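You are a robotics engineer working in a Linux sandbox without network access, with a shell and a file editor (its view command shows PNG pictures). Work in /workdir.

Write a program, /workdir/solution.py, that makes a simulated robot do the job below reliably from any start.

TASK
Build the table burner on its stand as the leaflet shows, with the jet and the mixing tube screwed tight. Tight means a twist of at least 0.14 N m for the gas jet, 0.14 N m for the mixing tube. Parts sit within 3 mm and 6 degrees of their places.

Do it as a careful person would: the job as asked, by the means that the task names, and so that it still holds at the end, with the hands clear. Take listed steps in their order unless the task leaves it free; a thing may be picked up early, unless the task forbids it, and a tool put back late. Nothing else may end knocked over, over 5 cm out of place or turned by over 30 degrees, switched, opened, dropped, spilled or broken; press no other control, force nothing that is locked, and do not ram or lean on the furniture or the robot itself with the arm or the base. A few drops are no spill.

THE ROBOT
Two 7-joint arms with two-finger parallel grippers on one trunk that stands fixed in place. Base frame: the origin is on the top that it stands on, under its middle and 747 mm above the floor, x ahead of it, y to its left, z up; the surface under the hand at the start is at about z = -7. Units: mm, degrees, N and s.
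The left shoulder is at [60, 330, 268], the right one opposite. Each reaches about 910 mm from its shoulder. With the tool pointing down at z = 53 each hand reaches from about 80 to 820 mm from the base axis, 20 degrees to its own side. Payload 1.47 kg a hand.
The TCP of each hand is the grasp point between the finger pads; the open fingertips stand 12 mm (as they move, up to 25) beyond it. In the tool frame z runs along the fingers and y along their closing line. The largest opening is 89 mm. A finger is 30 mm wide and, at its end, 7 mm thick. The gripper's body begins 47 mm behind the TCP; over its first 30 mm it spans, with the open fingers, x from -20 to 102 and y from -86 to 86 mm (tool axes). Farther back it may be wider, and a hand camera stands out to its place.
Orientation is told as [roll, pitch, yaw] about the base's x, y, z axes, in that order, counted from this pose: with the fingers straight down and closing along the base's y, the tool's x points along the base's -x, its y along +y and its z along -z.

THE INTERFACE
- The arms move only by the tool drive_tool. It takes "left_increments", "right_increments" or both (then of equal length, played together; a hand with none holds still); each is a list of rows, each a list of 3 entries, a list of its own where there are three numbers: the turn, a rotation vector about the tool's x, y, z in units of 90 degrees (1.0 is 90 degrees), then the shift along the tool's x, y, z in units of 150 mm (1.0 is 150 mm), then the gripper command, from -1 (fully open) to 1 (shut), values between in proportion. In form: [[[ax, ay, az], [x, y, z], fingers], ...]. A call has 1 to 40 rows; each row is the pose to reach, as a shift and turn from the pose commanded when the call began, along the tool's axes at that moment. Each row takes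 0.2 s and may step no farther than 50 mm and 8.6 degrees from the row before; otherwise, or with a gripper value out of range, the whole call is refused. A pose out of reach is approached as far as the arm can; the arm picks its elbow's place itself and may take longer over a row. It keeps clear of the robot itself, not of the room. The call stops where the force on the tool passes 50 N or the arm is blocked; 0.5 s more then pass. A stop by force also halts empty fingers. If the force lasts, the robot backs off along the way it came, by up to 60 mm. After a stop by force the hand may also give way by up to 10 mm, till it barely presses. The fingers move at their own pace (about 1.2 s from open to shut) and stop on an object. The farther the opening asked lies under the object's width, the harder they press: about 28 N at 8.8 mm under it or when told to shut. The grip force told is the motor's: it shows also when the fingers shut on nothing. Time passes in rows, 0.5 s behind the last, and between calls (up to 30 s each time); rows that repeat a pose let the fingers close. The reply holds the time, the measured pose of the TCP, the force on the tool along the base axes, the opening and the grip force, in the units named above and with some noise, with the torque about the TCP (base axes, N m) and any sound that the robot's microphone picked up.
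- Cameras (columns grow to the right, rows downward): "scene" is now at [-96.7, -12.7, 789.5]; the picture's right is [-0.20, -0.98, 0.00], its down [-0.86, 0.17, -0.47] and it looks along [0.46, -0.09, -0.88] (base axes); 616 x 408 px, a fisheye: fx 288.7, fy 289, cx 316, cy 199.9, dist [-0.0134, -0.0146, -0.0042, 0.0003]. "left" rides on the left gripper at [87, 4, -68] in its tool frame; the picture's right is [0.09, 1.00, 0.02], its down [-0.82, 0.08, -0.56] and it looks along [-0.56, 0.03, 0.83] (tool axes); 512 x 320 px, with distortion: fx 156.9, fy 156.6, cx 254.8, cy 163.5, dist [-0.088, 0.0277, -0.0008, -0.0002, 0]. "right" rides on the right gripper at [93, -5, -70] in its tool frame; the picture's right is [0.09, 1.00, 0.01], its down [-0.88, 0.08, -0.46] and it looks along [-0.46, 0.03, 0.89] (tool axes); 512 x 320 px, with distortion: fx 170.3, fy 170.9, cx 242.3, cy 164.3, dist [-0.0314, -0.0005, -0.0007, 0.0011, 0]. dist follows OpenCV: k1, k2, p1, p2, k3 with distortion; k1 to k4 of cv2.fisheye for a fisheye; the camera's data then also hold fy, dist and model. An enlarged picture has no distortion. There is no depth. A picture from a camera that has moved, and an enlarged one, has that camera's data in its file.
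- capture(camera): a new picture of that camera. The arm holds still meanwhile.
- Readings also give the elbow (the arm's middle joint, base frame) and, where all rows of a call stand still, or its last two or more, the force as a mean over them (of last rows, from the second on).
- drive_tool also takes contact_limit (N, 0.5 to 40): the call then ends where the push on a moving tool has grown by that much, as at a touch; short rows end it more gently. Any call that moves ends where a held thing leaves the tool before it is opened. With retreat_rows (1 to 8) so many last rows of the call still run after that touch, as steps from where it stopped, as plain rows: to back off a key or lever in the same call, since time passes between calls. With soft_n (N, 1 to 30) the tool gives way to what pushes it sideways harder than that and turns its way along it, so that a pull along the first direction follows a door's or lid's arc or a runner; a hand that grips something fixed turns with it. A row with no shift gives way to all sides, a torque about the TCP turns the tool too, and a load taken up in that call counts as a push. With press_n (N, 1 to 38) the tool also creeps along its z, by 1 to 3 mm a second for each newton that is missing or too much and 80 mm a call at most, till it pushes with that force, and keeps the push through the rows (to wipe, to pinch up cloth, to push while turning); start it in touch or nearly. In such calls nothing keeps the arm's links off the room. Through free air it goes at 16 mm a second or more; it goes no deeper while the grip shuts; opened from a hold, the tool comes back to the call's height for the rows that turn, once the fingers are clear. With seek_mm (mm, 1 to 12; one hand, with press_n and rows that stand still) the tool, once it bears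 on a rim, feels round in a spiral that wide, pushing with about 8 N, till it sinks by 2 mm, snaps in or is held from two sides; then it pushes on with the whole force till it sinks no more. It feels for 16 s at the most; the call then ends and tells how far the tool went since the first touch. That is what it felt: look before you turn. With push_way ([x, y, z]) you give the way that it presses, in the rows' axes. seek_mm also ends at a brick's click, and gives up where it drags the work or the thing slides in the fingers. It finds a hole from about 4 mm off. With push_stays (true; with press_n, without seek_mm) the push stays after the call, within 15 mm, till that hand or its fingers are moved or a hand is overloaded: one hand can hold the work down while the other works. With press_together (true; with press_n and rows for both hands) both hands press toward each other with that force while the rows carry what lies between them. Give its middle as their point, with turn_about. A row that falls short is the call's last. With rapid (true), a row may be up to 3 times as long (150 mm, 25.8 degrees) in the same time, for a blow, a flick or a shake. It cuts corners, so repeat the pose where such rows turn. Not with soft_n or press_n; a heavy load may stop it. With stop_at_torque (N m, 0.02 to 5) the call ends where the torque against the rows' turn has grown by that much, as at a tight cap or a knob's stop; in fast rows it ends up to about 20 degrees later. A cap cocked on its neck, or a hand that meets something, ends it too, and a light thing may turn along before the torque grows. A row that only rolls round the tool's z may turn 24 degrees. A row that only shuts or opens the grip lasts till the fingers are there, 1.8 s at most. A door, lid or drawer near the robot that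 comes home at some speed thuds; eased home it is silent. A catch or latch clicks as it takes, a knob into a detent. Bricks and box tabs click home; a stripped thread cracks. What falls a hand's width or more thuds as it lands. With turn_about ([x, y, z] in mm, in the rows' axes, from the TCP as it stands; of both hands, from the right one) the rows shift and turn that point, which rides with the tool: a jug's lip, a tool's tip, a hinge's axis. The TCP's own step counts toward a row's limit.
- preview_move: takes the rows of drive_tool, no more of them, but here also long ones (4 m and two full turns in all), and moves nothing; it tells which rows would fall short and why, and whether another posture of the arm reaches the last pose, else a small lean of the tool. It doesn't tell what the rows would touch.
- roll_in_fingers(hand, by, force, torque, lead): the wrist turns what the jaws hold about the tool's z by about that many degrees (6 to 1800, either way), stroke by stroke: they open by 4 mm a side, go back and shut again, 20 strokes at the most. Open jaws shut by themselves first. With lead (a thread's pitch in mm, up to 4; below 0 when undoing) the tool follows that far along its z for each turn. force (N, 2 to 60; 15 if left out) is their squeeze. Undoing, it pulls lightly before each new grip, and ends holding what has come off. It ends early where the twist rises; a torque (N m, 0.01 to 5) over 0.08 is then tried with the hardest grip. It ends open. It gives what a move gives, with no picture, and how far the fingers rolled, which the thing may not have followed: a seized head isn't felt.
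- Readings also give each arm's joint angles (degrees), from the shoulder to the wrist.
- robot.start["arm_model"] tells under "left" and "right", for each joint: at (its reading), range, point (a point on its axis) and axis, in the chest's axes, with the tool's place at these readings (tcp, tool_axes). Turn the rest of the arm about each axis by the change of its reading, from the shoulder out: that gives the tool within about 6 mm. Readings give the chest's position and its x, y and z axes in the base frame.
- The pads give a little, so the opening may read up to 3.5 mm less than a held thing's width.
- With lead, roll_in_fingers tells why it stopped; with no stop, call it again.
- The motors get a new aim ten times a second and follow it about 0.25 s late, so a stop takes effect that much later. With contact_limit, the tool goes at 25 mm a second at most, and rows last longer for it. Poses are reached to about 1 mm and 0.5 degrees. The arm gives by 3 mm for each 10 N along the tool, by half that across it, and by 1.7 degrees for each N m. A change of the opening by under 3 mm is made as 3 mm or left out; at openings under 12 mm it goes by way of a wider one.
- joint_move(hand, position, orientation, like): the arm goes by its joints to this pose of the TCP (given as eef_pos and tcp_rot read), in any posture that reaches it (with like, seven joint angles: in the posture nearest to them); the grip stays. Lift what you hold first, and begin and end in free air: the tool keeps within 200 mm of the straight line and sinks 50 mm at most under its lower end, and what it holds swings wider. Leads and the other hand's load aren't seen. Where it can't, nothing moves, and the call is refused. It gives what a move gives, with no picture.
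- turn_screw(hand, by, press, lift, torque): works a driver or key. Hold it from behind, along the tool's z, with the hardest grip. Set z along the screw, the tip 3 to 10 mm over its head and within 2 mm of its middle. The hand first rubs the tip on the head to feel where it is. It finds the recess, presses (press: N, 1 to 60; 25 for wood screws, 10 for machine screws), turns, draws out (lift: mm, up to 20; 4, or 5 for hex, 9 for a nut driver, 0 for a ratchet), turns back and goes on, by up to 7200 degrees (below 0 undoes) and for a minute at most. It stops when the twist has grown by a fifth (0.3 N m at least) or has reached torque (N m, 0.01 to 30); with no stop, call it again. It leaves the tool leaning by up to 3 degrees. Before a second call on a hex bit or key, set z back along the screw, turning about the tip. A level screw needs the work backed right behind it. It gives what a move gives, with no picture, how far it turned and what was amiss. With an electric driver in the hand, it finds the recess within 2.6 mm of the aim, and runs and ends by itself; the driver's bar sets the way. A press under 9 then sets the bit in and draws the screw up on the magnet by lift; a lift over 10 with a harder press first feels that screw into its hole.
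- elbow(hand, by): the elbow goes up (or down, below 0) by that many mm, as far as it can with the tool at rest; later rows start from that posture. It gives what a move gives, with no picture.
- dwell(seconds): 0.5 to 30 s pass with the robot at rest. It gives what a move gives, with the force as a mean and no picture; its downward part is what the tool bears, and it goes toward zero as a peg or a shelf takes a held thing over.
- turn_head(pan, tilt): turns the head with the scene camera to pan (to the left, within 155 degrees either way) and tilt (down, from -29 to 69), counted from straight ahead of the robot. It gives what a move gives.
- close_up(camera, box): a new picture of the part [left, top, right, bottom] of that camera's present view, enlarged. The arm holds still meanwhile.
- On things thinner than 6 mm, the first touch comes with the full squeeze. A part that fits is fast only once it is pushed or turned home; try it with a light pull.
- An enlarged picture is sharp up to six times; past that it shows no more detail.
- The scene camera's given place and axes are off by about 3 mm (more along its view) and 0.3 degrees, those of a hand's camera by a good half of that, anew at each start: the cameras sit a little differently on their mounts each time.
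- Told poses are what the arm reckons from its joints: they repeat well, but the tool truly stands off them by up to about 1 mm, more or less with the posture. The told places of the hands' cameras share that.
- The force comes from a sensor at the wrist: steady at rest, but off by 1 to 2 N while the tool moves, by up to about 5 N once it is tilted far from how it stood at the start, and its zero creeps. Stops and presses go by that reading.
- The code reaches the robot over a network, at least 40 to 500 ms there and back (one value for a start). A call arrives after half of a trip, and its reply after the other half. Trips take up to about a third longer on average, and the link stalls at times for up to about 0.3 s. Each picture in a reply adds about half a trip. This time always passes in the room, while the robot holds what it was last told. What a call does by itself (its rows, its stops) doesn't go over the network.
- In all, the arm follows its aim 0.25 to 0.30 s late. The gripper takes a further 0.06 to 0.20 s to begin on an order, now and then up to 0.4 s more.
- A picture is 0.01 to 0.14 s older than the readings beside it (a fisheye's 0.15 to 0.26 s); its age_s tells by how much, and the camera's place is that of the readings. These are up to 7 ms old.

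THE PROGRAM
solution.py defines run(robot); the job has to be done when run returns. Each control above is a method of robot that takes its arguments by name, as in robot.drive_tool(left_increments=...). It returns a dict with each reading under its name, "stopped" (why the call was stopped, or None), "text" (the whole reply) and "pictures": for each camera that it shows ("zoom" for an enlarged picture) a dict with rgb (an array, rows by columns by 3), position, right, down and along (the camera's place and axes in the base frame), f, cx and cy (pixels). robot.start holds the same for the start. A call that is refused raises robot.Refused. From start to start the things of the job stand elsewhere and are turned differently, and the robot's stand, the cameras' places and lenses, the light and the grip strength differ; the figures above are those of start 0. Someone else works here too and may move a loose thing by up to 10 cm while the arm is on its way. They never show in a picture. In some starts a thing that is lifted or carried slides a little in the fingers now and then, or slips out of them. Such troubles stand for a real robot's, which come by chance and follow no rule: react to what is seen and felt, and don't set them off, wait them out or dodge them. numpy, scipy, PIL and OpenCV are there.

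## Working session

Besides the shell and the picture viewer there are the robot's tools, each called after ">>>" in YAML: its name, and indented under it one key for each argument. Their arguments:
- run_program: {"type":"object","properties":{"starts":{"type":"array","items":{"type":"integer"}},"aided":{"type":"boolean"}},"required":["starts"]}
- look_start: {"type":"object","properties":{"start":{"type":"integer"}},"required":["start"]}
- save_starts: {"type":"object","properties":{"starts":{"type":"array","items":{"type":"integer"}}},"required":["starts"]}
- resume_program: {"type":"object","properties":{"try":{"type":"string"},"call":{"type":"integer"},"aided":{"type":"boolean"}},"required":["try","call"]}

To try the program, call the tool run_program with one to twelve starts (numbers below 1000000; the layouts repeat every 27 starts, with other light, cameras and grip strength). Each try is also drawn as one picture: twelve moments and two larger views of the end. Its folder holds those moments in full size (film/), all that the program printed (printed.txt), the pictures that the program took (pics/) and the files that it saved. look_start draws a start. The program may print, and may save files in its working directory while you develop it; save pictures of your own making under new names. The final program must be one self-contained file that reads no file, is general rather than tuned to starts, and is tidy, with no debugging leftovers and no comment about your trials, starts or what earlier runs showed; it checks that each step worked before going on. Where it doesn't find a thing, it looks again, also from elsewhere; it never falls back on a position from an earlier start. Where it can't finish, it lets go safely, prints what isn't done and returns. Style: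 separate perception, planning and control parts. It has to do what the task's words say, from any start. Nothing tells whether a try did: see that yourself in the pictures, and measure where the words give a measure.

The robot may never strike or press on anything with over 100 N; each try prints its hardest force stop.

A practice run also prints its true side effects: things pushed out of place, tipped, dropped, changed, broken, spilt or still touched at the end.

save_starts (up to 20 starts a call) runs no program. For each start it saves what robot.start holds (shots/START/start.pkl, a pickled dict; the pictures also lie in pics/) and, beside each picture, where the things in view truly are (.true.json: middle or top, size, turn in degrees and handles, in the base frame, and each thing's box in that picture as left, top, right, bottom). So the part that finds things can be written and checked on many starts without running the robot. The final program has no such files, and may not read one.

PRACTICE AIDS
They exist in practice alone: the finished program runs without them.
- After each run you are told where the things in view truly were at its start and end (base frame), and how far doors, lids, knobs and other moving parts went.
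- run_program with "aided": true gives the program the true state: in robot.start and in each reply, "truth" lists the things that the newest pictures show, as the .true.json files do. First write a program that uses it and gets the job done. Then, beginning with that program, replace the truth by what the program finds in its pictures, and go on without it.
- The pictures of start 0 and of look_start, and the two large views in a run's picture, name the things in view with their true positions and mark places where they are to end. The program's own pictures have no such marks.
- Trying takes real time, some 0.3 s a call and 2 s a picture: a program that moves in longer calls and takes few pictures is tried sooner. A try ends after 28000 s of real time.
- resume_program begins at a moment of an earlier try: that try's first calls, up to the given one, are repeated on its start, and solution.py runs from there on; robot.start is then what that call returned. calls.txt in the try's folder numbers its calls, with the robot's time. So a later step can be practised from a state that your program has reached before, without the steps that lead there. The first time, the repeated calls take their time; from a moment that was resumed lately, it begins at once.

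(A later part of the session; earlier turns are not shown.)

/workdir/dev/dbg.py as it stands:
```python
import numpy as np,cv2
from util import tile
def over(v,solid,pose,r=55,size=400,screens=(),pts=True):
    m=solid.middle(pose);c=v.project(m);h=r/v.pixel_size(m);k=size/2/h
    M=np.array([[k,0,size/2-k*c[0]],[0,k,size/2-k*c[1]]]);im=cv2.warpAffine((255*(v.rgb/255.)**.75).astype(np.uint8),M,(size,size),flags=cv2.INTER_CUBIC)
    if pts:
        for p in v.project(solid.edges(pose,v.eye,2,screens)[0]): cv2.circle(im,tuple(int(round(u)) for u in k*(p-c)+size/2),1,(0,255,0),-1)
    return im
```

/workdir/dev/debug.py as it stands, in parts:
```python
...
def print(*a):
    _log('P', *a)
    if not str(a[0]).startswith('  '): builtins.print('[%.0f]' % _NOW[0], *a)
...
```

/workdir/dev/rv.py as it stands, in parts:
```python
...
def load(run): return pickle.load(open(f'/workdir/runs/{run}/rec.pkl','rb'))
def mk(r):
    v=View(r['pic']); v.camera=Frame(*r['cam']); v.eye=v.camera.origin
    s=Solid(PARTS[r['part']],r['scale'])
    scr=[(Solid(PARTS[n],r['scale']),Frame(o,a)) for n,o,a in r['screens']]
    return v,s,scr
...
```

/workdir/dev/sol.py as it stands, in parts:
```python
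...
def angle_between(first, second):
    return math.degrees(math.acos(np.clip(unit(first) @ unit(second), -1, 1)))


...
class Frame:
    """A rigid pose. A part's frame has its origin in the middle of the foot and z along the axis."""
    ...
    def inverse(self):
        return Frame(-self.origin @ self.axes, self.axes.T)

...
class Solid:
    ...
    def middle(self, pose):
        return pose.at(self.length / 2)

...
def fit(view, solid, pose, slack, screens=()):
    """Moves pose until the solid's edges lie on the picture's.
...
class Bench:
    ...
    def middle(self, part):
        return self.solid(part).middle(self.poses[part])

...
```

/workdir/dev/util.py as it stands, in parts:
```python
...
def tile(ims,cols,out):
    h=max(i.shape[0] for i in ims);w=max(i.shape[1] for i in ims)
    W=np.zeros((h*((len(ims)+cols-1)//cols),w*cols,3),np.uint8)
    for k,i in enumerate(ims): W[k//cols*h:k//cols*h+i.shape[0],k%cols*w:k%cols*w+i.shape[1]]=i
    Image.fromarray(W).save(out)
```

```bash
cd /workdir && awk -F'[][]' '$2+0>=400' runs/026_start159/log.txt | grep -v "joint\|dwell\|CARRIED\|ANY" | cut -c1-200 | tail -150
```

```text
[ 454]  LOC53 <genexpr> air shutter score 0.71 foot [285.35 -49.93 127.93] d [ 0.07  0.09 -0.11] az 60 tilt 0.1 dang 0.2
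[ 454]  HOLES 0.89 az -24 tilt 90.0
[ 454]  HOLES 0.47 az 45 tilt 90.1
[ 454]  INHAND [-0.39 -0.01 34.97] [  0.64   0.31 -57.3 ]
[ 454]  LOC54 inspect_mouth mixing tube score 0.72 foot [285.88 -50.03  53.71] d [-0.21 -0.21 -0.24] az -143 tilt 0.3 dang 0.3
[ 456]   . drive r  [285.7, -50.2, 156.0] [0.3, 0.7, 172.0] F [0.1, 0.3, -0.3] w 29.2 26.5 
[ 464]   . drive r {'contact_limit': 3} [286.0, -49.5, 99.6] [0.4, 0.6, 172.0] F [0.1, 0.0, 0.5] w 29.2 27.2  stopped in row 38 (right hand): TOUCH; the commanded pose now lies on the row's line, as f
[ 464]  LOC55 <genexpr> air shutter score 0.68 foot [286.51 -49.83  64.7 ] d [ 0.53 -0.1   0.07] az 163 tilt 0.1 dang 0.2
[ 464]  HOLES 0.93 az -24 tilt 89.9
[ 464]  HOLES 0.47 az 46 tilt 89.9
[ 464]  INHAND [ 0.19  0.01 34.91] [  0.47   0.38 -57.3 ]
[ 466]   . drive r  [286.0, -49.5, 99.6] [0.4, 0.6, 172.0] F [0.3, 0.3, 0.0] w 41.2 0.1 
[ 469]   . drive r  [284.5, -49.7, 169.9] [0.3, 0.7, 172.0] F [0.2, 0.3, -0.3] w 41.2 0.0 
[ 469]  LOC56 <genexpr> air shutter score 0.88 foot [286.1  -49.77  64.74] d [ 0.14  0.15 -0.11] az 55 tilt 0.1 dang 0.1
[ 469]  LOC57 <genexpr> air shutter score 0.88 foot [286.1  -49.77  64.74] d [ 0.14  0.15 -0.11] az 55 tilt 0.1 dang 0.1
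[ 469]  HOLES 0.92 az -24 tilt 90.0
[ 469]  HOLES 0.44 az 51 tilt 90.1
[ 471]  GRASPS pierced gallery 67 0.4s left cost 2.4 w 57.2 slant 0 lean 0 camup 0.0 fit True [ 0.    0.   38.22]
[ 476]  LOC58 inspect pierced gallery score 0.89 foot [406.55 217.94   7.  ] d [ 0.81  1.49 -0.01] az 136 tilt 0.1 dang 0.3
[ 480]   . drive l  [406.3, 217.2, 78.8] [0.0, 0.1, 100.1] F [-0.4, 0.0, -0.1] w 69.2 0.0 
[ 480]  LOC59 inspect pierced gallery score 0.90 foot [406.25 217.71   6.97] d [-0.27 -0.2  -0.03] az 83 tilt 0.1 dang 0.1
[ 483]   . drive l {'contact_limit': 4} [406.0, 217.9, 45.4] [0.0, -0.2, 99.9] F [-0.7, -0.4, 0.1] w 69.2 0.0 
[ 485]   . drive l  [406.0, 218.0, 45.3] [0.0, -0.2, 99.9] F [-0.7, -0.5, 0.1] w 57.2 27.0 
[ 487]   . drive l  [406.0, 218.2, 95.1] [0.0, -0.2, 99.9] F [-0.2, -0.8, -1.9] w 57.2 27.1 
[ 493]   . drive l  [285.6, -48.8, 183.5] [-0.1, -0.3, 59.9] F [-0.7, -0.4, -1.7] w 57.2 26.7 
[ 493]  SWING-LOADED [-21.  -0.  21.   0.   1.  -0.  -1.] dist 1
[ 496]  LOC60 <genexpr> pierced gallery score 0.79 foot [285.73 -49.86 145.48] d [-0.35  0.12 -0.09] az 172 tilt 0.4 dang 0.3
[ 496]  LOC61 <genexpr> pierced gallery score 0.79 foot [285.73 -49.86 145.48] d [-0.35  0.12  9.91] az 172 tilt 0.4 dang 0.3
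[ 496]  INHAND [ 0.38  0.05 38.52] [ -0.14   0.29 -57.3 ]
[ 496]  LOC62 inspect_mouth mixing tube score 0.81 foot [285.59 -49.86  53.89] d [-0.41  0.02 -0.07] az -133 tilt 0.1 dang 0.1
[ 499]   . drive l  [285.9, -49.4, 166.6] [0.3, -0.1, 60.0] F [-0.2, -0.2, -1.9] w 57.2 27.5 
[ 499]  LOC63 <genexpr> pierced gallery score 0.79 foot [285.63 -49.77 128.38] d [ 0.12 -0.2   0.3 ] az 50 tilt 0.1 dang 0.1
[ 499]  LOC64 <genexpr> pierced gallery score 0.79 foot [285.64 -49.76 128.37] d [ 0.13 -0.19 10.29] az 52 tilt 0.1 dang 0.1
[ 499]  INHAND [ 0.53 -0.15 38.22] [ -0.25   0.27 -57.3 ]
[ 499]  LOC65 inspect_mouth mixing tube score 0.82 foot [286.   -50.15  53.92] d [-0.   -0.27 -0.03] az -140 tilt 0.1 dang 0.1
[ 502]   . drive l  [285.7, -49.5, 157.9] [0.3, -0.1, 60.0] F [-0.5, -0.4, -1.9] w 57.2 27.5 
[ 507]   . drive l {'contact_limit': 3} [286.4, -50.0, 138.9] [0.3, -0.1, 60.0] F [-0.5, -0.5, -2.1] w 57.2 27.0  stopped in row 24 (left hand): TOUCH; the commanded pose now lies on the row's line, a
[ 507]  LOC66 <genexpr> pierced gallery score 0.79 foot [286.04 -50.36 101.  ] d [-0.1   0.01  0.32] az 51 tilt 0.1 dang 0.0
[ 507]  LOC67 <genexpr> pierced gallery score 0.79 foot [286.04 -50.34 101.  ] d [-0.09  0.02 10.32] az 46 tilt 0.1 dang 0.0
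[ 507]  INHAND [ 0.55 -0.06 37.9 ] [ -0.22   0.27 -57.3 ]
[ 510]   . drive l  [286.5, -50.1, 138.8] [0.3, -0.1, 60.0] F [-0.7, -0.3, -0.3] w 69.5 0.1 
[ 512]   . drive l  [286.5, -50.9, 189.2] [0.4, -0.4, 60.0] F [-0.3, -0.3, -0.1] w 69.5 0.1 
[ 512]  LOC68 <genexpr> pierced gallery score 0.88 foot [286.13 -50.28 100.56] d [ 0.18 -0.34  0.06] az 58 tilt 0.1 dang 0.1
[ 512]  LOC69 <genexpr> pierced gallery score 0.88 foot [286.11 -50.29 100.58] d [ 0.16 -0.36  0.08] az 50 tilt 0.1 dang 0.1
[ 515]  GRASPS clay burner head 31 0.2s left cost 4.7 w 21.8 slant 0 lean 0 camup 0.0 fit True [ 0.    0.   37.35]
[ 523]  LOC70 inspect clay burner head score 0.85 foot [ 165.82 -200.33   -2.2 ] d [-1.05 -0.06  0.7 ] az -177 tilt 0.2 dang 0.2
[ 527]   . drive l  [165.2, -201.5, 62.8] [-0.2, 0.0, 99.9] F [-0.6, -0.8, -0.5] w 33.5 0.1 
[ 527]  LOC71 inspect clay burner head score 0.85 foot [ 165.6  -200.41   -2.37] d [-0.19 -0.04 -0.17] az 109 tilt 0.2 dang 0.2
[ 530]   . drive l {'contact_limit': 4} [165.5, -200.4, 34.3] [0.3, -0.1, 100.4] F [-0.4, 0.0, 0.0] w 33.5 0.1 
[ 532]   . drive l  [165.4, -200.3, 34.1] [0.3, -0.1, 100.4] F [-0.6, -0.2, 0.1] w 21.6 21.3 
[ 534]   . drive l  [165.9, -200.0, 84.2] [0.4, -0.1, 100.4] F [-0.6, -0.5, -0.3] w 21.6 21.2 
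[ 536]   . drive l  [166.1, -199.9, 155.3] [0.3, -0.1, 100.4] F [-0.5, -0.5, -0.4] w 21.6 21.6 
[ 541]   . drive l  [287.1, -50.2, 199.0] [0.4, 0.1, 120.0] F [-0.7, -0.3, -0.5] w 21.6 22.1 
[ 542]  LOC72 <genexpr> clay burner head score 0.72 foot [287.05 -50.97 162.17] d [-0.11 -0.48 -0.16] az 151 tilt 0.4 dang 0.4
[ 542]  INHAND [ 0.45 -0.02 36.83] [ -0.28   0.62 -57.3 ]
[ 542]  LOC73 inspect_mouth pierced gallery score 0.81 foot [286.49 -50.23 100.42] d [ 0.47 -0.29 -0.08] az 142 tilt 0.2 dang 0.2
[ 545]   . drive l  [286.2, -49.8, 184.7] [0.4, 0.1, 120.0] F [-0.5, -0.6, -0.2] w 21.6 22.1 
[ 545]  LOC74 <genexpr> clay burner head score 0.77 foot [286.51 -50.48 148.19] d [ 0.26 -0.09  0.32] az 139 tilt 0.5 dang 0.1
[ 545]  INHAND [ 0.68 -0.18 36.51] [ -0.35   0.55 -57.3 ]
[ 545]  LOC75 inspect_mouth pierced gallery score 0.76 foot [286.34 -50.28 100.58] d [ 0.35 -0.36  0.07] az 129 tilt 0.1 dang 0.1
[ 547]   . drive l  [286.1, -49.5, 176.4] [0.6, -0.6, 120.0] F [-0.8, -0.3, -0.5] w 21.6 21.8 
[ 551]   . drive l {'contact_limit': 3} [286.4, -50.3, 163.6] [0.6, -0.6, 120.0] F [-0.8, -0.1, 0.0] w 21.6 21.7  stopped in row 16 (left hand): TOUCH; the commanded pose now lies on the row's line, a
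[ 551]  LOC76 <genexpr> clay burner head score 0.71 foot [285.86 -50.68 127.09] d [-0.43 -0.    0.01] az -8 tilt 0.5 dang 0.4
[ 551]  INHAND [ 0.45  0.27 36.51] [ -0.27   0.17 -57.3 ]
[ 553]   . drive l  [286.4, -50.3, 163.6] [0.5, -0.6, 120.0] F [-0.7, -0.4, -0.3] w 33.1 0.0 
[ 555]   . drive l  [286.9, -49.8, 214.0] [0.5, -0.6, 120.0] F [-0.8, -0.5, -0.8] w 33.1 0.0 
[ 555]  LOC77 <genexpr> clay burner head score 0.86 foot [286.36 -50.68 127.41] d [ 0.36 -0.78  0.16] az -165 tilt 0.2 dang 0.2
[ 555]  LOC78 <genexpr> clay burner head score 0.86 foot [286.3  -50.63 127.33] d [ 0.32 -0.74  0.08] az -134 tilt 0.1 dang 0.1
[ 558]  GRASPS tall mantle 14 0.2s left cost 4.5 w 29.7 slant 0 lean 0 camup -0.0 fit True [ 0.    0.   27.16]
[ 566]  LOC79 inspect tall mantle score 0.81 foot [ 209.81 -251.32    8.01] d [ 0.06 -0.71  1.  ] az 38 tilt 0.5 dang 0.4
[ 569]   . drive l  [210.0, -251.2, 99.5] [0.0, 0.1, -130.0] F [-0.3, -0.8, 0.4] w 41.2 0.1 
[ 569]  LOC80 inspect tall mantle score 0.83 foot [ 209.49 -251.25    7.66] d [-0.18  0.18 -0.36] az 37 tilt 0.9 dang 0.9
[ 575]   . drive l {'contact_limit': 4} [209.2, -251.3, 33.6] [0.2, -0.3, -130.0] F [-0.2, -0.2, -0.2] w 41.2 0.0 
[ 577]   . drive l  [209.2, -251.3, 33.7] [0.2, -0.3, -130.0] F [-0.3, -0.1, 0.1] w 29.2 27.5 
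[ 579]   . drive l  [210.0, -251.9, 84.3] [0.2, -0.3, -130.0] F [-0.7, -0.1, -0.7] w 29.2 27.5 
[ 583]   . drive l  [263.9, -158.5, 232.4] [0.0, -0.5, -134.8] F [-1.1, -0.3, -0.3] w 29.2 27.4 
[ 586]   . drive l  [285.2, -50.3, 211.2] [0.1, -0.4, -139.8] F [-0.5, -0.6, -0.4] w 29.2 27.5 
[ 588]  LOC81 <genexpr> tall mantle score 0.65 foot [284.72 -50.45 183.73] d [-1.01 -0.33 -1.52] az -36 tilt 0.3 dang 0.2
[ 588]  LOC82 <genexpr> tall mantle score 0.64 foot [284.72 -50.45 183.73] d [-1.03 -0.34  8.48] az -48 tilt 0.3 dang 0.2
[ 588]  INHAND [-0.21 -0.32 27.47] [ -0.32   0.42 -57.3 ]
[ 588]  LOC83 inspect_mouth clay burner head score 0.84 foot [286.39 -50.79 127.  ] d [ 0.43 -0.85 -0.25] az 76 tilt 0.1 dang 0.1
[ 591]   . drive l  [286.5, -50.0, 190.5] [0.4, 0.0, -139.9] F [-0.1, -0.5, -0.5] w 29.2 27.6 
[ 591]  LOC84 <genexpr> tall mantle score 0.65 foot [286.15 -50.37 163.41] d [ 0.3  -0.08  0.38] az 27 tilt 0.8 dang 1.1
[ 591]  LOC85 <genexpr> tall mantle score 0.54 foot [284.82 -51.42 159.44] d [-3.11 -3.52  6.25] az -129 tilt 6.4 dang 6.0
[ 591]  INHAND [-0.51 -0.13 27.09] [  0.74   0.57 -57.29]
[ 591]  LOC86 inspect_mouth clay burner head score 0.77 foot [286.32 -50.88 127.13] d [ 0.37 -0.94 -0.12] az 52 tilt 0.2 dang 0.2
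[ 593]   . drive l  [287.0, -50.5, 183.4] [0.7, 0.3, -139.9] F [-1.0, -0.3, -0.4] w 29.2 27.0 
[ 597]   . drive l {'contact_limit': 3} [286.2, -51.7, 170.1] [0.6, 1.0, -139.9] F [-0.5, -0.2, 0.0] w 29.2 26.9  stopped in row 17 (left hand): TOUCH; the commanded pose now lies on the row's line, a
[ 597]  LOC87 <genexpr> tall mantle score 0.67 foot [286.45 -51.51 143.19] d [0.11 0.26 0.18] az -143 tilt 0.5 dang 0.2
[ 597]  LOC88 <genexpr> tall mantle score 0.55 foot [284.53 -53.66 137.26] d [-4.39 -4.32  3.98] az -137 tilt 8.4 dang 8.1
[ 597]  INHAND [-0.15 -0.26 26.91] [  0.51   0.58 -57.29]
[ 600]   . drive l  [286.2, -51.7, 170.0] [0.6, 1.0, -139.9] F [-0.6, -0.5, -0.5] w 41.6 0.1 
[ 602]   . drive l  [284.7, -51.0, 260.7] [0.6, 1.0, -139.9] F [-0.7, -0.6, -0.7] w 41.6 0.0 
[ 602]  LOC89 <genexpr> tall mantle score 0.77 foot [287.05 -50.98 143.73] d [ 1.25 -0.94  0.53] az 38 tilt 0.5 dang 0.5
[ 602]  LOC90 <genexpr> tall mantle score 0.78 foot [287.17 -50.9  144.29] d [ 1.47 -0.76  1.09] az 41 tilt 0.8 dang 0.8
[ 605]  GRASPS glass chimney 9 5.1s right cost 2.9 w 48.7 slant 25 lean 25 camup -0.4 fit True [36.57  0.   81.02]
[ 615]  LOC91 inspect glass chimney score 0.66 foot [ 286.4  -344.49    7.15] d [ 0.19 -2.01  0.14] az 42 tilt 0.5 dang 0.3
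[ 618]   . drive r  [312.6, -335.4, 155.8] [0.3, -24.6, -160.2] F [0.1, 0.2, 0.1] w 60.1 0.0 
[ 618]  LOC92 inspect glass chimney score 0.66 foot [ 286.24 -344.17    6.66] d [-0.25  0.13 -0.48] az 26 tilt 0.3 dang 0.3
[ 624]   . drive r {'contact_limit': 4} [286.2, -343.7, 95.2] [-0.2, -24.5, -160.0] F [0.1, 0.2, 0.1] w 60.1 0.0 
[ 626]   . drive r  [286.3, -343.7, 95.4] [-0.2, -24.4, -160.0] F [0.1, 0.0, 0.2] w 49.1 27.0 
[ 628]   . drive r  [286.6, -343.1, 145.5] [-0.2, -24.4, -160.0] F [0.1, 0.2, -1.0] w 49.1 27.2 
[ 634]   . drive r  [289.8, -56.1, 324.8] [-0.3, -24.4, 161.0] F [0.0, 0.3, -1.0] w 49.1 27.3 
[ 635]   . drive r  [285.7, -49.9, 330.4] [0.2, -24.3, 159.7] F [-0.2, 0.3, -1.1] w 49.1 27.0 
[ 635]  SWING-LOADED [-21.  -1.  19.  -1.   3.   2.  -3.] dist 1
[ 638]  LOC93 <genexpr> glass chimney score 0.60 foot [286.56 -49.27 242.57] d [ 0.37 -0.07  0.11] az -170 tilt 0.1 dang 0.0
[ 638]  LOC94 <genexpr> glass chimney score 0.60 foot [286.04 -49.2  242.2 ] d [ 1.04 -0.12  9.73] az -7 tilt 1.1 dang 1.2
[ 638]  LOC95 <genexpr> glass chimney score 0.41 foot [276.36 -45.51 229.04] d [-6.98  1.68  6.47] az -37 tilt 3.6 dang 3.6
[ 638]  LOC96 <genexpr> glass chimney score 0.30 foot [273.5  -44.55 223.81] d [-2.53  0.51 10.25] az -23 tilt 11.5 dang 11.6
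[ 638]  INHAND [36.84  0.79 80.79] [-22.67  -0.52 -52.62]
[ 638]  LOC97 inspect_mouth pierced gallery score 0.86 foot [286.36 -50.1  101.06] d [ 0.32 -0.24  0.55] az -147 tilt 0.3 dang 0.3
[ 644]   . drive r  [283.9, -50.3, 236.3] [-0.5, -23.3, 160.1] F [-0.1, 0.2, -0.8] w 49.1 27.5 
[ 644]  LOC98 <genexpr> glass chimney score 0.57 foot [285.57 -50.42 147.72] d [-0.27  0.43  0.2 ] az -150 tilt 0.2 dang 0.3
[ 644]  LOC99 <genexpr> glass chimney score 0.59 foot [285.51 -50.4  147.08] d [-1.22  0.67  9.55] az 174 tilt 1.1 dang 1.2
[ 644]  LOC100 <genexpr> glass chimney score 0.46 foot [289.92 -52.54 132.78] d [-7.01  2.94  3.89] az 158 tilt 12.9 dang 12.9
[ 644]  LOC101 <genexpr> glass chimney score 0.34 foot [289.21 -51.68 127.77] d [-2.66  0.41  9.88] az 170 tilt 6.7 dang 6.7
[ 644]  INHAND [36.72  0.26 81.33] [-23.67  -0.17 -52.18]
[ 644]  LOC102 inspect_mouth pierced gallery score 0.77 foot [286.19 -50.08 100.74] d [ 0.13 -0.22  0.23] az -155 tilt 0.3 dang 0.3
[ 647]   . drive r  [286.4, -50.6, 229.8] [-0.1, -24.4, 160.0] F [-0.1, 0.3, -1.0] w 49.1 27.2 
[ 653]   . drive r {'contact_limit': 3} [286.5, -49.5, 207.0] [-0.1, -24.4, 160.0] F [-0.2, 0.2, 0.3] w 49.1 27.4  stopped in row 26 (right hand): TOUCH; the commanded pose now lies on the row's line,
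[ 653]  LOC103 <genexpr> glass chimney score 0.61 foot [285.42 -48.53 115.99] d [-5.35  1.87 -1.96] az 168 tilt 4.8 dang 4.8
[ 653]  LOC104 <genexpr> glass chimney score 0.58 foot [291.93 -51.52 116.96] d [-1.17 -0.4   8.75] az 166 tilt 7.3 dang 7.3
[ 653]  LOC105 <genexpr> glass chimney score 0.35 foot [283.47 -46.9  101.16] d [-9.34  4.44  2.98] az 164 tilt 7.1 dang 7.1
[ 653]  LOC106 <genexpr> glass chimney score 0.25 foot [273.14 -45.1   93.49] d [-4.5   0.94  4.92] az -22 tilt 9.9 dang 9.9
[ 653]  INHAND [36.37 -0.4  83.44] [-27.89   0.61 -50.05]
[ 656]   . drive r  [285.4, -50.3, 237.6] [-0.1, -24.4, 160.0] F [-0.1, 0.4, -1.1] w 49.1 27.2 
[ 656]  LOC107 <genexpr> glass chimney score 0.61 foot [285.12 -50.46 146.59] d [ 0.86 -1.55  0.01] az 173 tilt 4.6 dang 0.4
[ 656]  LOC108 <genexpr> glass chimney score 0.51 foot [286.13 -50.78 145.1 ] d [-4.08  1.52  7.57] az 159 tilt 11.7 dang 7.0
[ 656]  LOC109 <genexpr> glass chimney score 0.42 foot [278.33 -46.8  135.72] d [-6.03  3.    9.12] az 163 tilt 4.9 dang 0.5
[ 656]  LOC110 <genexpr> glass chimney score 0.33 foot [285.92 -49.75 109.99] d [ 4.02 -1.96 -6.45] az -163 tilt 2.2 dang 3.0
[ 656]  INHAND [37.41  0.39 82.97] [-27.7    0.99 -50.15]
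[ 656]  LOC111 inspect_mouth pierced gallery score 0.77 foot [286.26 -50.17 100.99] d [ 0.2  -0.3   0.48] az -163 tilt 0.3 dang 0.3
[ 660]   . drive r  [293.4, -50.6, 230.6] [1.0, -28.9, 159.2] F [-0.2, 0.3, -0.9] w 49.1 27.3 
[ 666]   . drive r {'contact_limit': 3} [293.4, -50.3, 207.0] [1.0, -28.8, 159.7] F [-0.1, 0.3, 0.4] w 49.1 27.6  stopped in row 27 (right hand): TOUCH; the commanded pose now lies on the row's line, 
[ 666]  LOC112 <genexpr> glass chimney score 0.55 foot [283.62 -48.31 119.  ] d [-2.18  1.81  2.71] az 80 tilt 0.5 dang 0.7
[ 666]  LOC113 <genexpr> glass chimney score 0.51 foot [292.23 -50.86 115.89] d [ 1.55 -0.33  9.39] az 169 tilt 5.1 dang 5.0
[ 666]  LOC114 <genexpr> glass chimney score 0.41 foot [284.09 -48.45 102.93] d [-2.57  1.74  6.63] az 143 tilt 1.0 dang 1.0
[ 666]  LOC115 <genexpr> glass chimney score 0.28 foot [270.37 -47.7   94.22] d [-3.96  1.6   6.69] az -2 tilt 12.3 dang 12.4
[ 666]  INHAND [33.75  0.09 81.88] [-27.69   0.34 -50.16]
[ 669]   . drive r  [293.4, -50.2, 207.0] [1.0, -28.8, 159.7] F [-0.1, 0.4, 0.0] w 60.5 0.0 
[ 671]   . drive r  [325.3, -60.9, 268.1] [1.0, -28.8, 159.7] F [-0.2, 0.4, -0.3] w 60.5 0.0 
[ 671]  LOC116 <genexpr> glass chimney score 0.56 foot [281.57 -47.4  116.93] d [-0.83  1.79 -1.52] az -11 tilt 3.8 dang 3.8
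[ 671]  LOC117 <genexpr> glass chimney score 0.57 foot [283.66 -49.   118.11] d [ 2.08  0.08 -0.41] az -11 tilt 4.7 dang 4.7
[ 671] P Setback: the glass chimney does not sit right.
[ 678]   . drive r  [348.5, -69.0, 312.6] [1.0, -28.8, 159.7] F [-0.2, 0.5, -0.3] w 60.5 0.1 
[ 679]  FIND glass chimney [383.59 -62.87  -2.89] az 91 tilt 0.3 0.38 2.3s
[ 687]  LOC118 review_burner burner stand score 0.76 foot [285.94 -49.87  -2.63] d [-0.06  0.01  0.27] az -131 tilt 0.1 dang 0.1
[ 687]  LOC119 <genexpr> glass chimney score 0.60 foot [290.42 -51.   116.83] d [ 5.49 -0.42 -1.51] az 35 tilt 1.3 dang 1.3
[ 687]  LOC120 <genexpr> glass chimney score 0.65 foot [282.88 -48.39 117.66] d [ 2.57  0.57 -0.97] az -9 tilt 6.0 dang 6.0
[ 691] P The burner is built.
```

View /workdir/runs/026_start159/film.png

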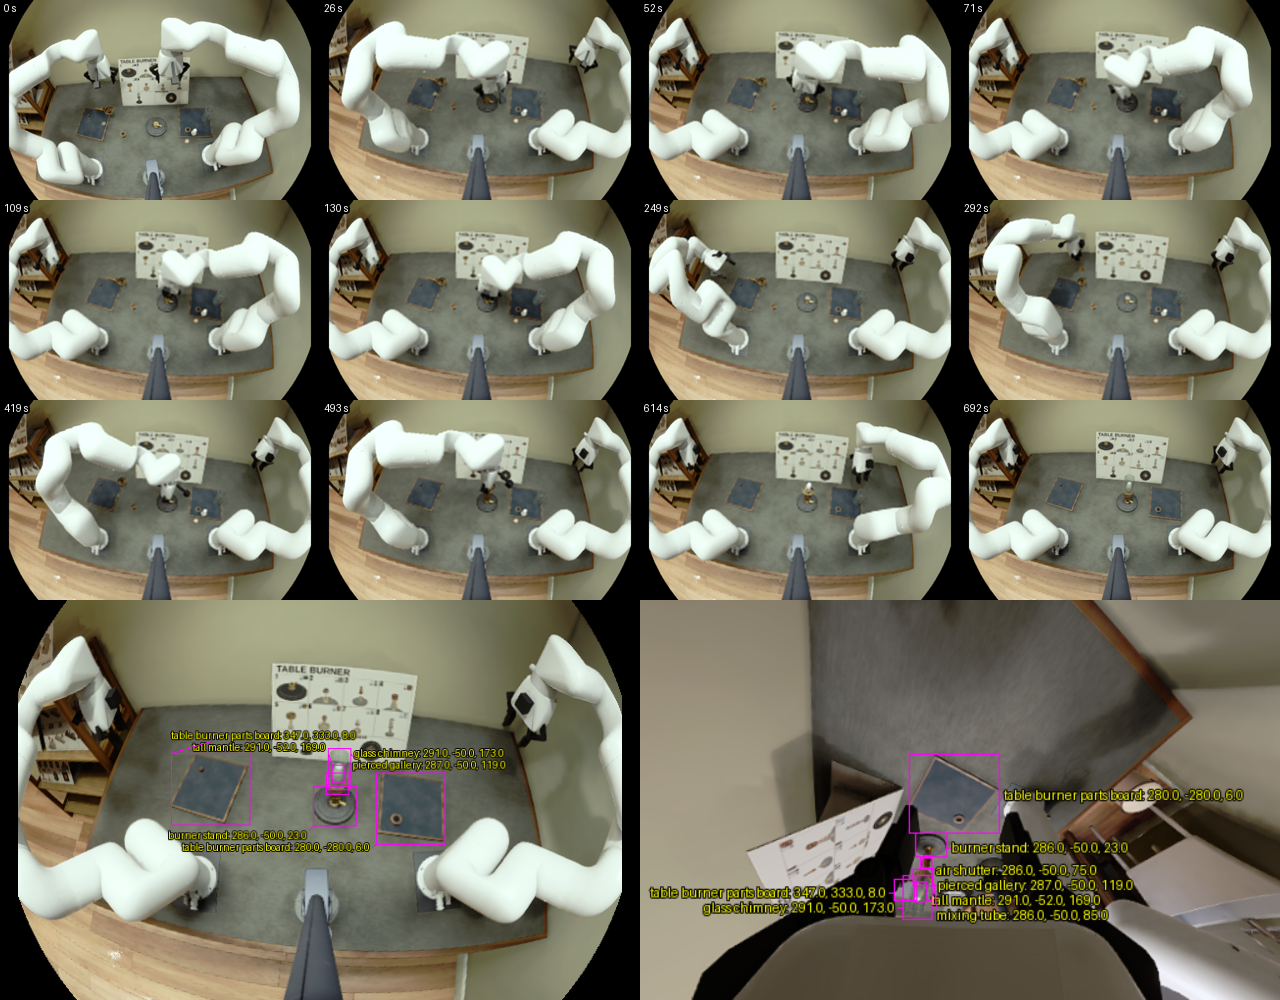

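```bash
cd /workdir/dev && export OMP_NUM_THREADS=1 OPENBLAS_NUM_THREADS=1 && cat rv.py && python3 rv.py ../runs/026_start159 93 99 103 107 112 120 && sed -n 125,352p src/30_perception.py
```

```text
"""rv.py RUN idx... : overlay of recorded locate calls"""
import sys,pickle,numpy as np,cv2
from sol import *
from dbg import over
from util import tile
PARTS={p.name:p for p in (STAND,PEG,RING)+BUILD_ORDER}
def load(run): return pickle.load(open(f'/workdir/runs/{run}/rec.pkl','rb'))
def mk(r):
    v=View(r['pic']); v.camera=Frame(*r['cam']); v.eye=v.camera.origin
    s=Solid(PARTS[r['part']],r['scale'])
    scr=[(Solid(PARTS[n],r['scale']),Frame(o,a)) for n,o,a in r['screens']]
    return v,s,scr
if __name__=='__main__':
    R=load(sys.argv[1]); ims=[]
    raw='raw' in sys.argv
    size=next((int(a[1:]) for a in sys.argv[2:] if a[0]=='s' and a[1:].isdigit()),400)
    idx=[int(a) for a in sys.argv[2:] if a.lstrip('-').isdigit()]
    for i in idx:
        r=R[i]; v,s,scr=mk(r); rr=math.hypot(s.radius,s.length/2)+8
        for pts in ([False,True] if raw else [True]):
            im=over(v,s,Frame(*r['pose']),rr,size,scr,pts)
            cv2.putText(im,f"{i} {r['who']} {r['part'][-7:]} {r['score']:.2f}",(2,12),0,0.45,(255,255,0)); ims.append(im)
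    tile(ims,min(len(ims),1600//size),'/tmp/o.png')
        pixels = self.project(points)
        return np.all((pixels > 2) & (pixels < self.size - 3), axis=-1)

    def index(self, points, shifts=None):
        """The rows and columns of the points' pixels; with shifts, one line of them for each shift."""
        local = np.float32(self.camera.to_local(points).T)
        if shifts is not None:
            local = local[:, None] + np.float32(shifts @ self.camera.axes).T[..., None]
        gain = np.float32(self.focal) / np.maximum(local[2], 1)
        return tuple(np.clip(local[k] * gain + np.float32(self.centre[k] + 0.5), 0, int(self.size[k]) - 1).astype(int)
                     for k in (1, 0))

    def pixel_size(self, point):
        return self.camera.to_local(point)[2] / self.focal

    def normals(self, points, ways):
        return unit((self.project(points + 0.01 * ways) - self.project(points))[:, ::-1] * (1, -1))

    def attend(self, weights):
        """Sets how much the edge at each pixel counts in scans."""
        self._attention, self._widened = weights, {}

    def widened_edges(self, radius, faint):
        """For each edge direction, the strength of the best such edge within radius pixels."""
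        if (radius, faint) not in self._widened:
            ways = unit(self.field).astype(np.float32)
            strength = self._attention * edge_strength(self.ridges, faint)
            kernel = cv2.getStructuringElement(cv2.MORPH_ELLIPSE, (2 * radius + 1,) * 2)
            layers = []
            for angle in 2 * np.pi * np.arange(self.BINS) / self.BINS:
                aligned = ways @ np.float32([np.cos(angle), np.sin(angle)])
                layer = cv2.dilate(strength * np.clip(4 * aligned - 2.7, 0, 1), kernel)
                layers.append(np.pad((255 * layer[1:-1, 1:-1]).astype(np.uint8), 1))
            self._widened[radius, faint] = np.stack(layers)
        return self._widened[radius, faint]

    def nearest_edges(self, pixels, normals, spread, faint):
        """The offset along each normal to the likeliest parallel edge, and a weight for that edge."""
        reach = math.ceil(2.5 * spread) + 1
        offsets = np.arange(-reach, reach + 0.1, 0.5)
        probes = (pixels[:, None] + offsets[:, None] * normals[:, None]).astype(np.float32)
        found = cv2.remap(self.field, probes, None, cv2.INTER_CUBIC)
        x, y = normals[:, :1], normals[:, 1:]
        aligned = found[..., 0] * (x * x - y * y) + found[..., 1] * 2 * x * y
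        before, here, after = aligned[:, :-2], aligned[:, 1:-1], aligned[:, 2:]
        peak = (here > before) & (here >= after) & (here > 0.7 * np.linalg.norm(found[:, 1:-1], axis=2))
        places = offsets[1:-1] + peak * 0.25 * (after - before) / np.maximum(2 * here - before - after, 1e-6)
        weights = peak * edge_strength(here, faint) * np.exp(-0.25 * (places / spread) ** 2)
        best = np.arange(len(pixels)), weights.argmax(1)
        return places[best], weights[best]

    def tints(self):
        """Log red/green, blue/green and brightness of each pixel, against the picture's prevailing colour."""
        logs = np.log(cv2.GaussianBlur(self.rgb.astype(np.float32), (0, 0), 1.5) + 4)
        red, green, blue = logs.transpose(2, 0, 1)
        tints = np.dstack([red - green, blue - green, green])
        covered = self.rgb.any(2)
        return (tints - np.median(tints[covered], axis=0)) * covered[..., None]


def edge_strength(contrast, faint):
    """Maps the relative change of brightness per pixel to 0..1; a faint edge counts half."""
    return contrast ** 2 / (contrast ** 2 + faint ** 2)


def direction_bins(normals):
    """Each edge's direction bin, and weights that keep one direction from ruling a score."""
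    bins = np.rint(np.arctan2(normals[:, 1], normals[:, 0]) / np.pi * View.BINS).astype(int) % View.BINS
    weights = 1 / (np.bincount(bins)[bins] + len(bins) / View.BINS)
    return bins, weights / weights.sum()


def camera_frame(picture):
    axes = np.c_[picture["right"], picture["down"], picture["along"]]
    return Frame(np.array(picture["position"], float), Rotation.from_matrix(axes).as_matrix())


def stitch(pictures):
    """Joins enlarged pictures that one camera took from one place."""
    focal = max(picture["f"] for picture in pictures)
    corners = np.array([(np.array(corner) - (picture["cx"], picture["cy"])) * focal / picture["f"]
                        for picture in pictures for corner in ((0, 0), picture["rgb"].shape[1::-1])])
    centre, size = -corners.min(0), tuple(int(extent) for extent in np.ptp(corners, axis=0))
    total = 0
    for picture in pictures:
        gain = focal / picture["f"]
        warp = np.c_[gain * np.eye(2), centre - gain * np.array([picture["cx"], picture["cy"]])]
        weight = np.outer(*(np.bartlett(count + 2)[1:-1] for count in picture["rgb"].shape[:2]))[..., None]
        layers = np.dstack([picture["rgb"] * weight, weight]).astype(np.float32)
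        total = total + cv2.warpAffine(layers, warp, size, flags=cv2.INTER_CUBIC)
    rgb = np.clip(total[..., :3] / np.maximum(total[..., 3:], 1e-9), 0, 255)
    return dict(pictures[0], rgb=rgb, f=focal, cx=centre[0], cy=centre[1])


@dataclass
class Sighting:
    pose: Frame
    score: float            # mean strength of the picture's edges along the expected ones, 0 to 1


def fit(view, solid, pose, slack, screens=()):
    """Moves pose until the solid's edges lie on the picture's.

    slack is how far the pose may plausibly be off: sideways, in height and in tilt.
    """
    stiffness = np.array([slack[0], slack[0], slack[1]] + [math.radians(slack[2])] * 3) ** -2.0
    start, change, score = pose, np.zeros(6), 0.0
    for spread in (1.5, 1.5, 1.0, 1.0, 0.7, 0.7, 0.5, 0.5, 0.4, 0.3):
        middle = solid.middle(pose)
        points, ways = solid.edges(pose, view.eye, 1.5, screens)
        shown = view.shows(points)
        if shown.sum() < max(20, len(shown) / 2):
            return Sighting(pose, 0.0)
        points, normals = points[shown], view.normals(points, ways)[shown]
        reach = max(spread / view.pixel_size(middle), 0.6)
        offsets, weights = view.nearest_edges(view.project(points), normals, reach, solid.faint_edge)
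        local = view.camera.to_local(points)
        across = np.c_[normals, -np.sum(normals * local[:, :2], 1) / local[:, 2]] @ view.camera.axes.T
        rows = np.c_[across, np.cross(points - middle, across)] * (weights / spread)[:, None]
        misses = offsets * local[:, 2] / view.focal * weights / spread
        change += np.linalg.solve(rows.T @ rows + np.diag(stiffness), rows.T @ misses - stiffness * change)
        pose = solid.centred(solid.middle(start) + change[:3], Rotation.from_rotvec(change[3:]).apply(start.axis))
        score = float(weights @ direction_bins(normals)[1])
    return Sighting(pose, score)


def scan(view, solid, axis, middles, step, screens=()):
    """The best two of many neighbouring places, step apart, by a rough edge score."""
    centre = middles.mean(0)
    points, ways = solid.edges(solid.centred(centre, axis), view.eye, solid.radius / 4, screens)
    bins, weights = direction_bins(view.normals(points, ways))
    layers = view.widened_edges(max(1, round(0.4 * step / view.pixel_size(centre))), solid.faint_edge)
    scores = layers[(bins, *view.index(points, middles - centre))] @ np.float32(weights / 255)
    return [(float(scores[k]), middles[k], axis) for k in np.argsort(-scores)[:2]]


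def shortlist(solid, scanned, count):
    return [solid.centred(middle, axis) for _, middle, axis in sorted(scanned, key=lambda hit: -hit[0])[:count]]


def is_standing(pose):
    return abs(pose.axis[2]) > math.cos(math.radians(6))


def resting_axes(solid, tilts):
    """The directions in which a solid's axis may point at these tilts, close enough together for a scan."""
    turns = round(solid.length * 0.5) + 18
    return [direction(360 * k / turns, tilt) for tilt in tilts for k in range(turns if tilt % 180 else 1)]


def best_of(sightings):
    return max(sightings, key=lambda sighting: sighting.score)


def locate(view, solid, guess, reach, slack, screens=()):
    """Finds the solid near a guess. reach is how far to search: across the view, along it and in tilt."""
    step = 2.0
    sight = Frame.along(solid.middle(guess), solid.middle(guess) - view.eye)
    layers = [sight.to_world(grid_around(depth * UP, reach[0], step))
              for depth in np.linspace(-reach[1], reach[1], 2 * round(reach[1] / 5) + 1)]
    axes = [unit(guess.axes @ (np.radians(lean) + UP)) for lean in grid_around(np.zeros(3), reach[2], 6)]
    scanned = [hit for layer in layers for axis in axes for hit in scan(view, solid, axis, layer, step, screens)]
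    best = best_of(fit(view, solid, pose, slack, screens) for pose in (guess, *shortlist(solid, scanned, 5)))
    return Sighting(best.pose.facing(guess.axes[:, 0]), best.score)


def locate_any_way_up(view, solid, tilts, guess, reach):
    """Finds the solid, at whichever of the tilts, on the level on which the guess rests."""
    step = 2.0
    floor = grid_around(solid.middle(guess) - UP * solid.depth_under_middle(guess.axis), reach, step)
    poses = []
    for tilt in tilts:
        scanned = [hit for axis in resting_axes(solid, (tilt,))
                   for hit in scan(view, solid, axis, floor + UP * solid.depth_under_middle(axis), step)[:1]]
        poses += shortlist(solid, scanned, 4)
    return best_of(fit(view, solid, pose, (5, 3, 8)) for pose in poses)


def find_holes(view, solid, pose):
    """Rolls the pose about its axis so that its x points at one of the four air holes."""
    wall, height, size = solid.holes
    facing = pose.facing(view.eye - pose.origin)
    bearings, around = np.meshgrid(np.radians(range(-60, 60)), np.radians(range(0, 360, 15)), indexing="ij")
    angle = bearings + np.arcsin(size * np.cos(around) / wall)
    rims = facing.to_world(np.dstack([wall * np.cos(angle), wall * np.sin(angle), height + size * np.sin(around)]))
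    points, ways = rims.reshape(-1, 3), unit(np.roll(rims, -1, 1) - np.roll(rims, 1, 1)).reshape(-1, 3)
    spread = max(0.25 / view.pixel_size(pose.at(height)), 0.6)
    _, weights = view.nearest_edges(view.project(points), view.normals(points, ways), spread, solid.faint_edge)
    scores = weights.reshape(bearings.shape).mean(1)
    bearing = math.degrees(bearings[scores.argmax(), 0])
    return Sighting(pose.facing(facing.axes @ direction(bearing)), float(scores.max()))


def orient_by_holes(view, solid, pose):
    """The pose with its x at an air hole, and end for end if the holes clearly say so."""
    as_is, other_way = find_holes(view, solid, pose), find_holes(view, solid, solid.reversed(pose))
    return best_of([Sighting(pose, 0.35), as_is, Sighting(other_way.pose, 0.7 * other_way.score)]).pose


def calibrate(looks):
    """Solves for the hand cameras' mounting errors from several looks at one thing.

    A look is the camera's number, its told frame, and the thing's place in that frame as found with its nominal
    size. Returns the thing's place, its scale, the cameras' corrections and the worst miss.
    """
    leeway = np.r_[[1e3] * 3, 0.1, ([1.5] * 3 + [0.003] * 3) * len(SIDES)]
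    rows, values = [np.diag(1 / leeway)], [(np.arange(len(leeway)) == 3) / leeway]
    for number, camera, sight in looks:
        weight = np.diag([4.0, 4.0, 2.0]) @ Frame.along(sight, sight).axes.T
        mounting = np.kron(np.eye(len(SIDES))[number], np.c_[-np.eye(3), np.cross(np.eye(3), sight)])
        rows.append(weight @ np.c_[camera.axes.T, -sight, mounting])
        values.append(weight @ camera.axes.T @ camera.origin)
    solution = np.linalg.lstsq(np.concatenate(rows), np.concatenate(values), rcond=None)[0]
    miss = max(np.linalg.norm(row @ solution - value) / 4 for row, value in zip(rows[1:], values[1:]))
    errors = solution[4:].reshape(-1, 6)
    corrections = [Frame(error[:3], Rotation.from_rotvec(error[3:]).as_matrix()) for error in errors]
    return solution[:3], float(solution[3]), corrections, miss


def likeness(tints, part):
    """How well each tint suits the part's material, 0 to 1."""
    if part.tint is GLASS:
        return np.clip(-tints[..., 0] / 0.025, 0, 1) * np.clip((0.22 - tints[..., 1]) / 0.1, 0, 1)
    tint = np.float32(part.tint)
    leeway = np.float32([0.07, 0.08, 0.3]) + np.float32([0.15, 0.3, 0.5]) * np.hypot(*tint[:2])
    return np.exp(-0.5 * np.sum(((tints - tint) / leeway) ** 2, -1))
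```

View /tmp/o.png

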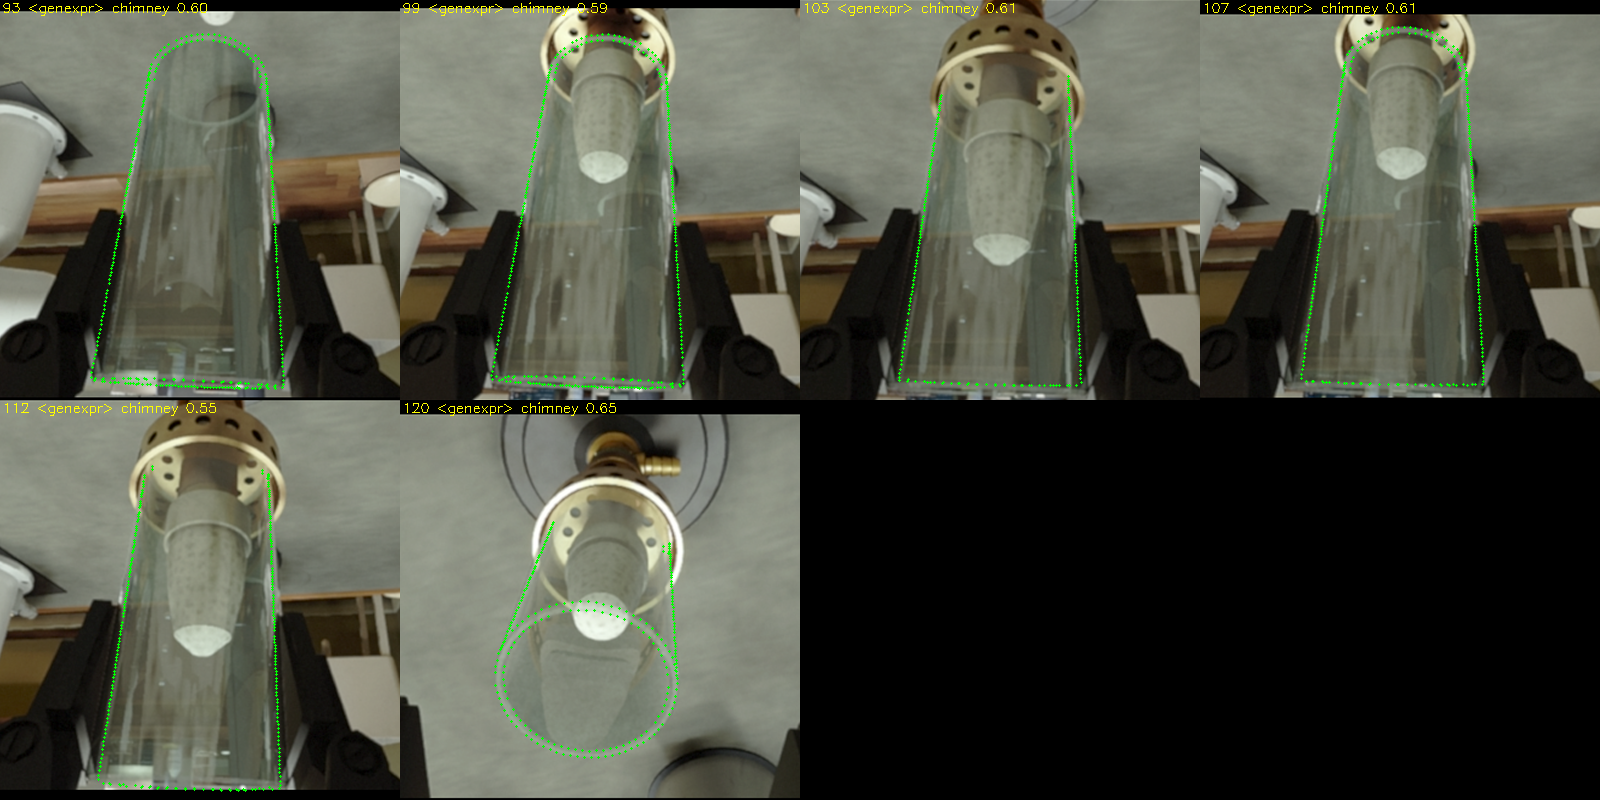

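```bash
cd /workdir/dev && export OMP_NUM_THREADS=1 OPENBLAS_NUM_THREADS=1 && cat > /tmp/a.py <<'E'
from rv import *
R=load('026_start159')
def tool(r): return Frame(*r['tools']['right'][:2])
ih=tool(R[98]).inverse()@Frame(*R[98]['pose'])
ims=[]
for i in (98,103,107,112):
    r=R[i];v,s,scr=mk(r);p=tool(r)@ih
    for sl in ((0.01,0.01,0.01),(0.5,0.5,0.5),(3,3,3)):
        f=fit(v,s,p,sl,scr);print(i,sl,round(f.score,3),round(angle_between(f.pose.axis,p.axis),1),np.round(s.middle(f.pose)-s.middle(p),1))
    ims.append(over(v,s,p,68,780,scr,False))
tile(ims,2,'/tmp/o.png')
E
PYTHONPATH=. python3 /tmp/a.py
```

```text
Traceback (most recent call last):
  File "/tmp/a.py", line 1, in <module>
    from rv import *
  File "/workdir/dev/rv.py", line 2, in <module>
    import sys,pickle,numpy as np,cv2
ModuleNotFoundError: No module named 'cv2'
```

View /tmp/o.png

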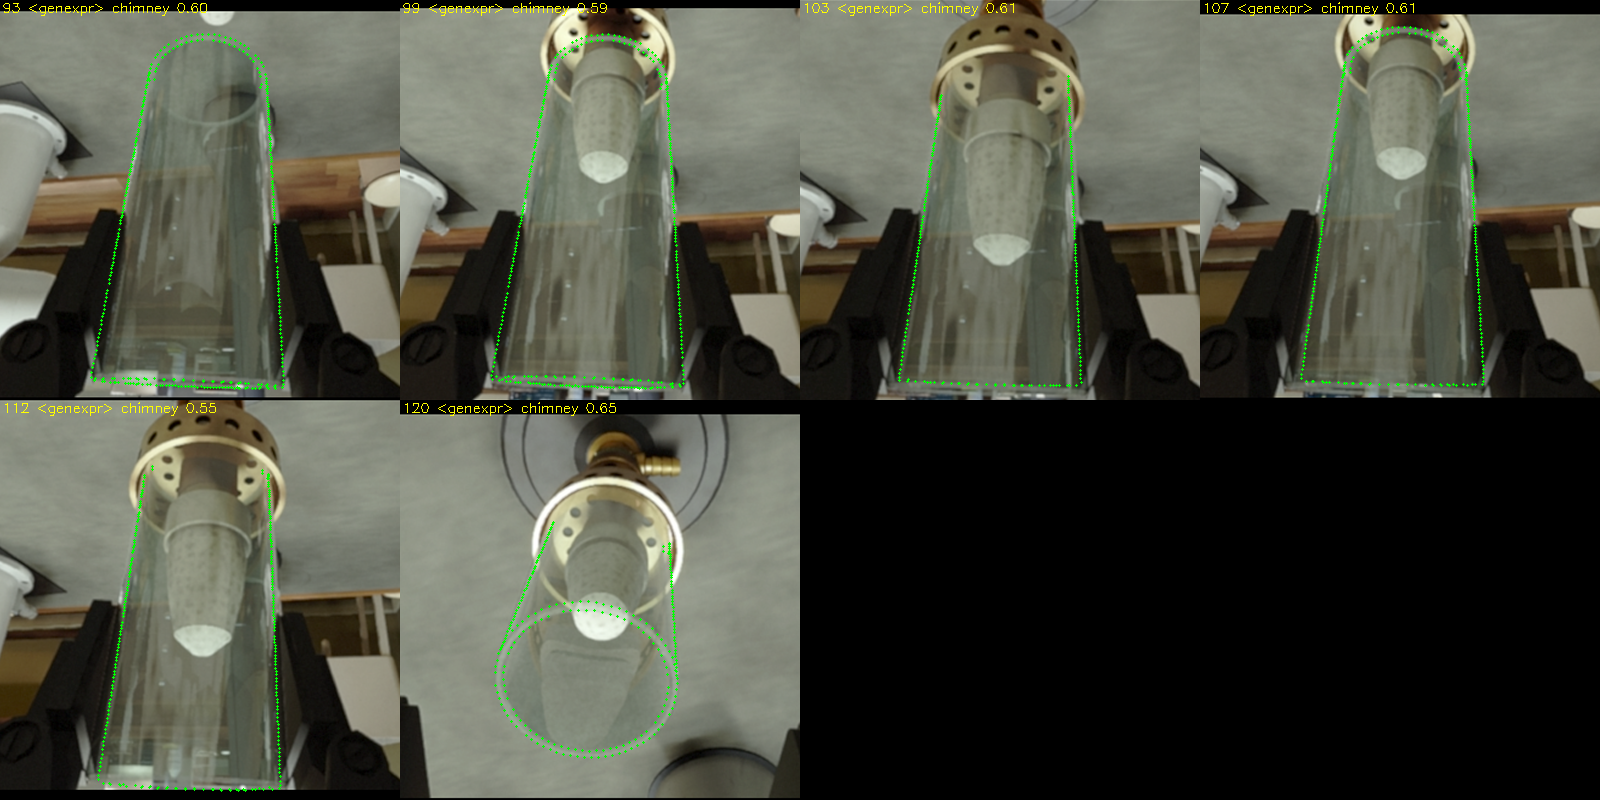

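```bash
cd /workdir/dev && export OMP_NUM_THREADS=1 OPENBLAS_NUM_THREADS=1 && echo $PYTHONPATH; PYTHONPATH=.:$PYTHONPATH python3 /tmp/a.py
```

```text
98 (0.01, 0.01, 0.01) 0.582 0.0 [0. 0. 0.]
98 (0.5, 0.5, 0.5) 0.59 0.2 [0.2 0.  0. ]
98 (3, 3, 3) 0.576 0.0 [0. 0. 0.]
103 (0.01, 0.01, 0.01) 0.555 0.0 [0. 0. 0.]
103 (0.5, 0.5, 0.5) 0.517 0.2 [-0.8  0.   0. ]
103 (3, 3, 3) 0.601 0.5 [-2.   0.1 -0. ]
107 (0.01, 0.01, 0.01) 0.598 0.0 [ 0.  0. -0.]
107 (0.5, 0.5, 0.5) 0.589 0.3 [-0.1 -0.3 -0.1]
107 (3, 3, 3) 0.582 0.3 [-0.3 -0.1 -0.1]
112 (0.01, 0.01, 0.01) 0.486 0.0 [0. 0. 0.]
112 (0.5, 0.5, 0.5) 0.51 0.5 [-1.6  0.1  0.3]
112 (3, 3, 3) 0.531 0.7 [-1.9  0.2  0.4]
```

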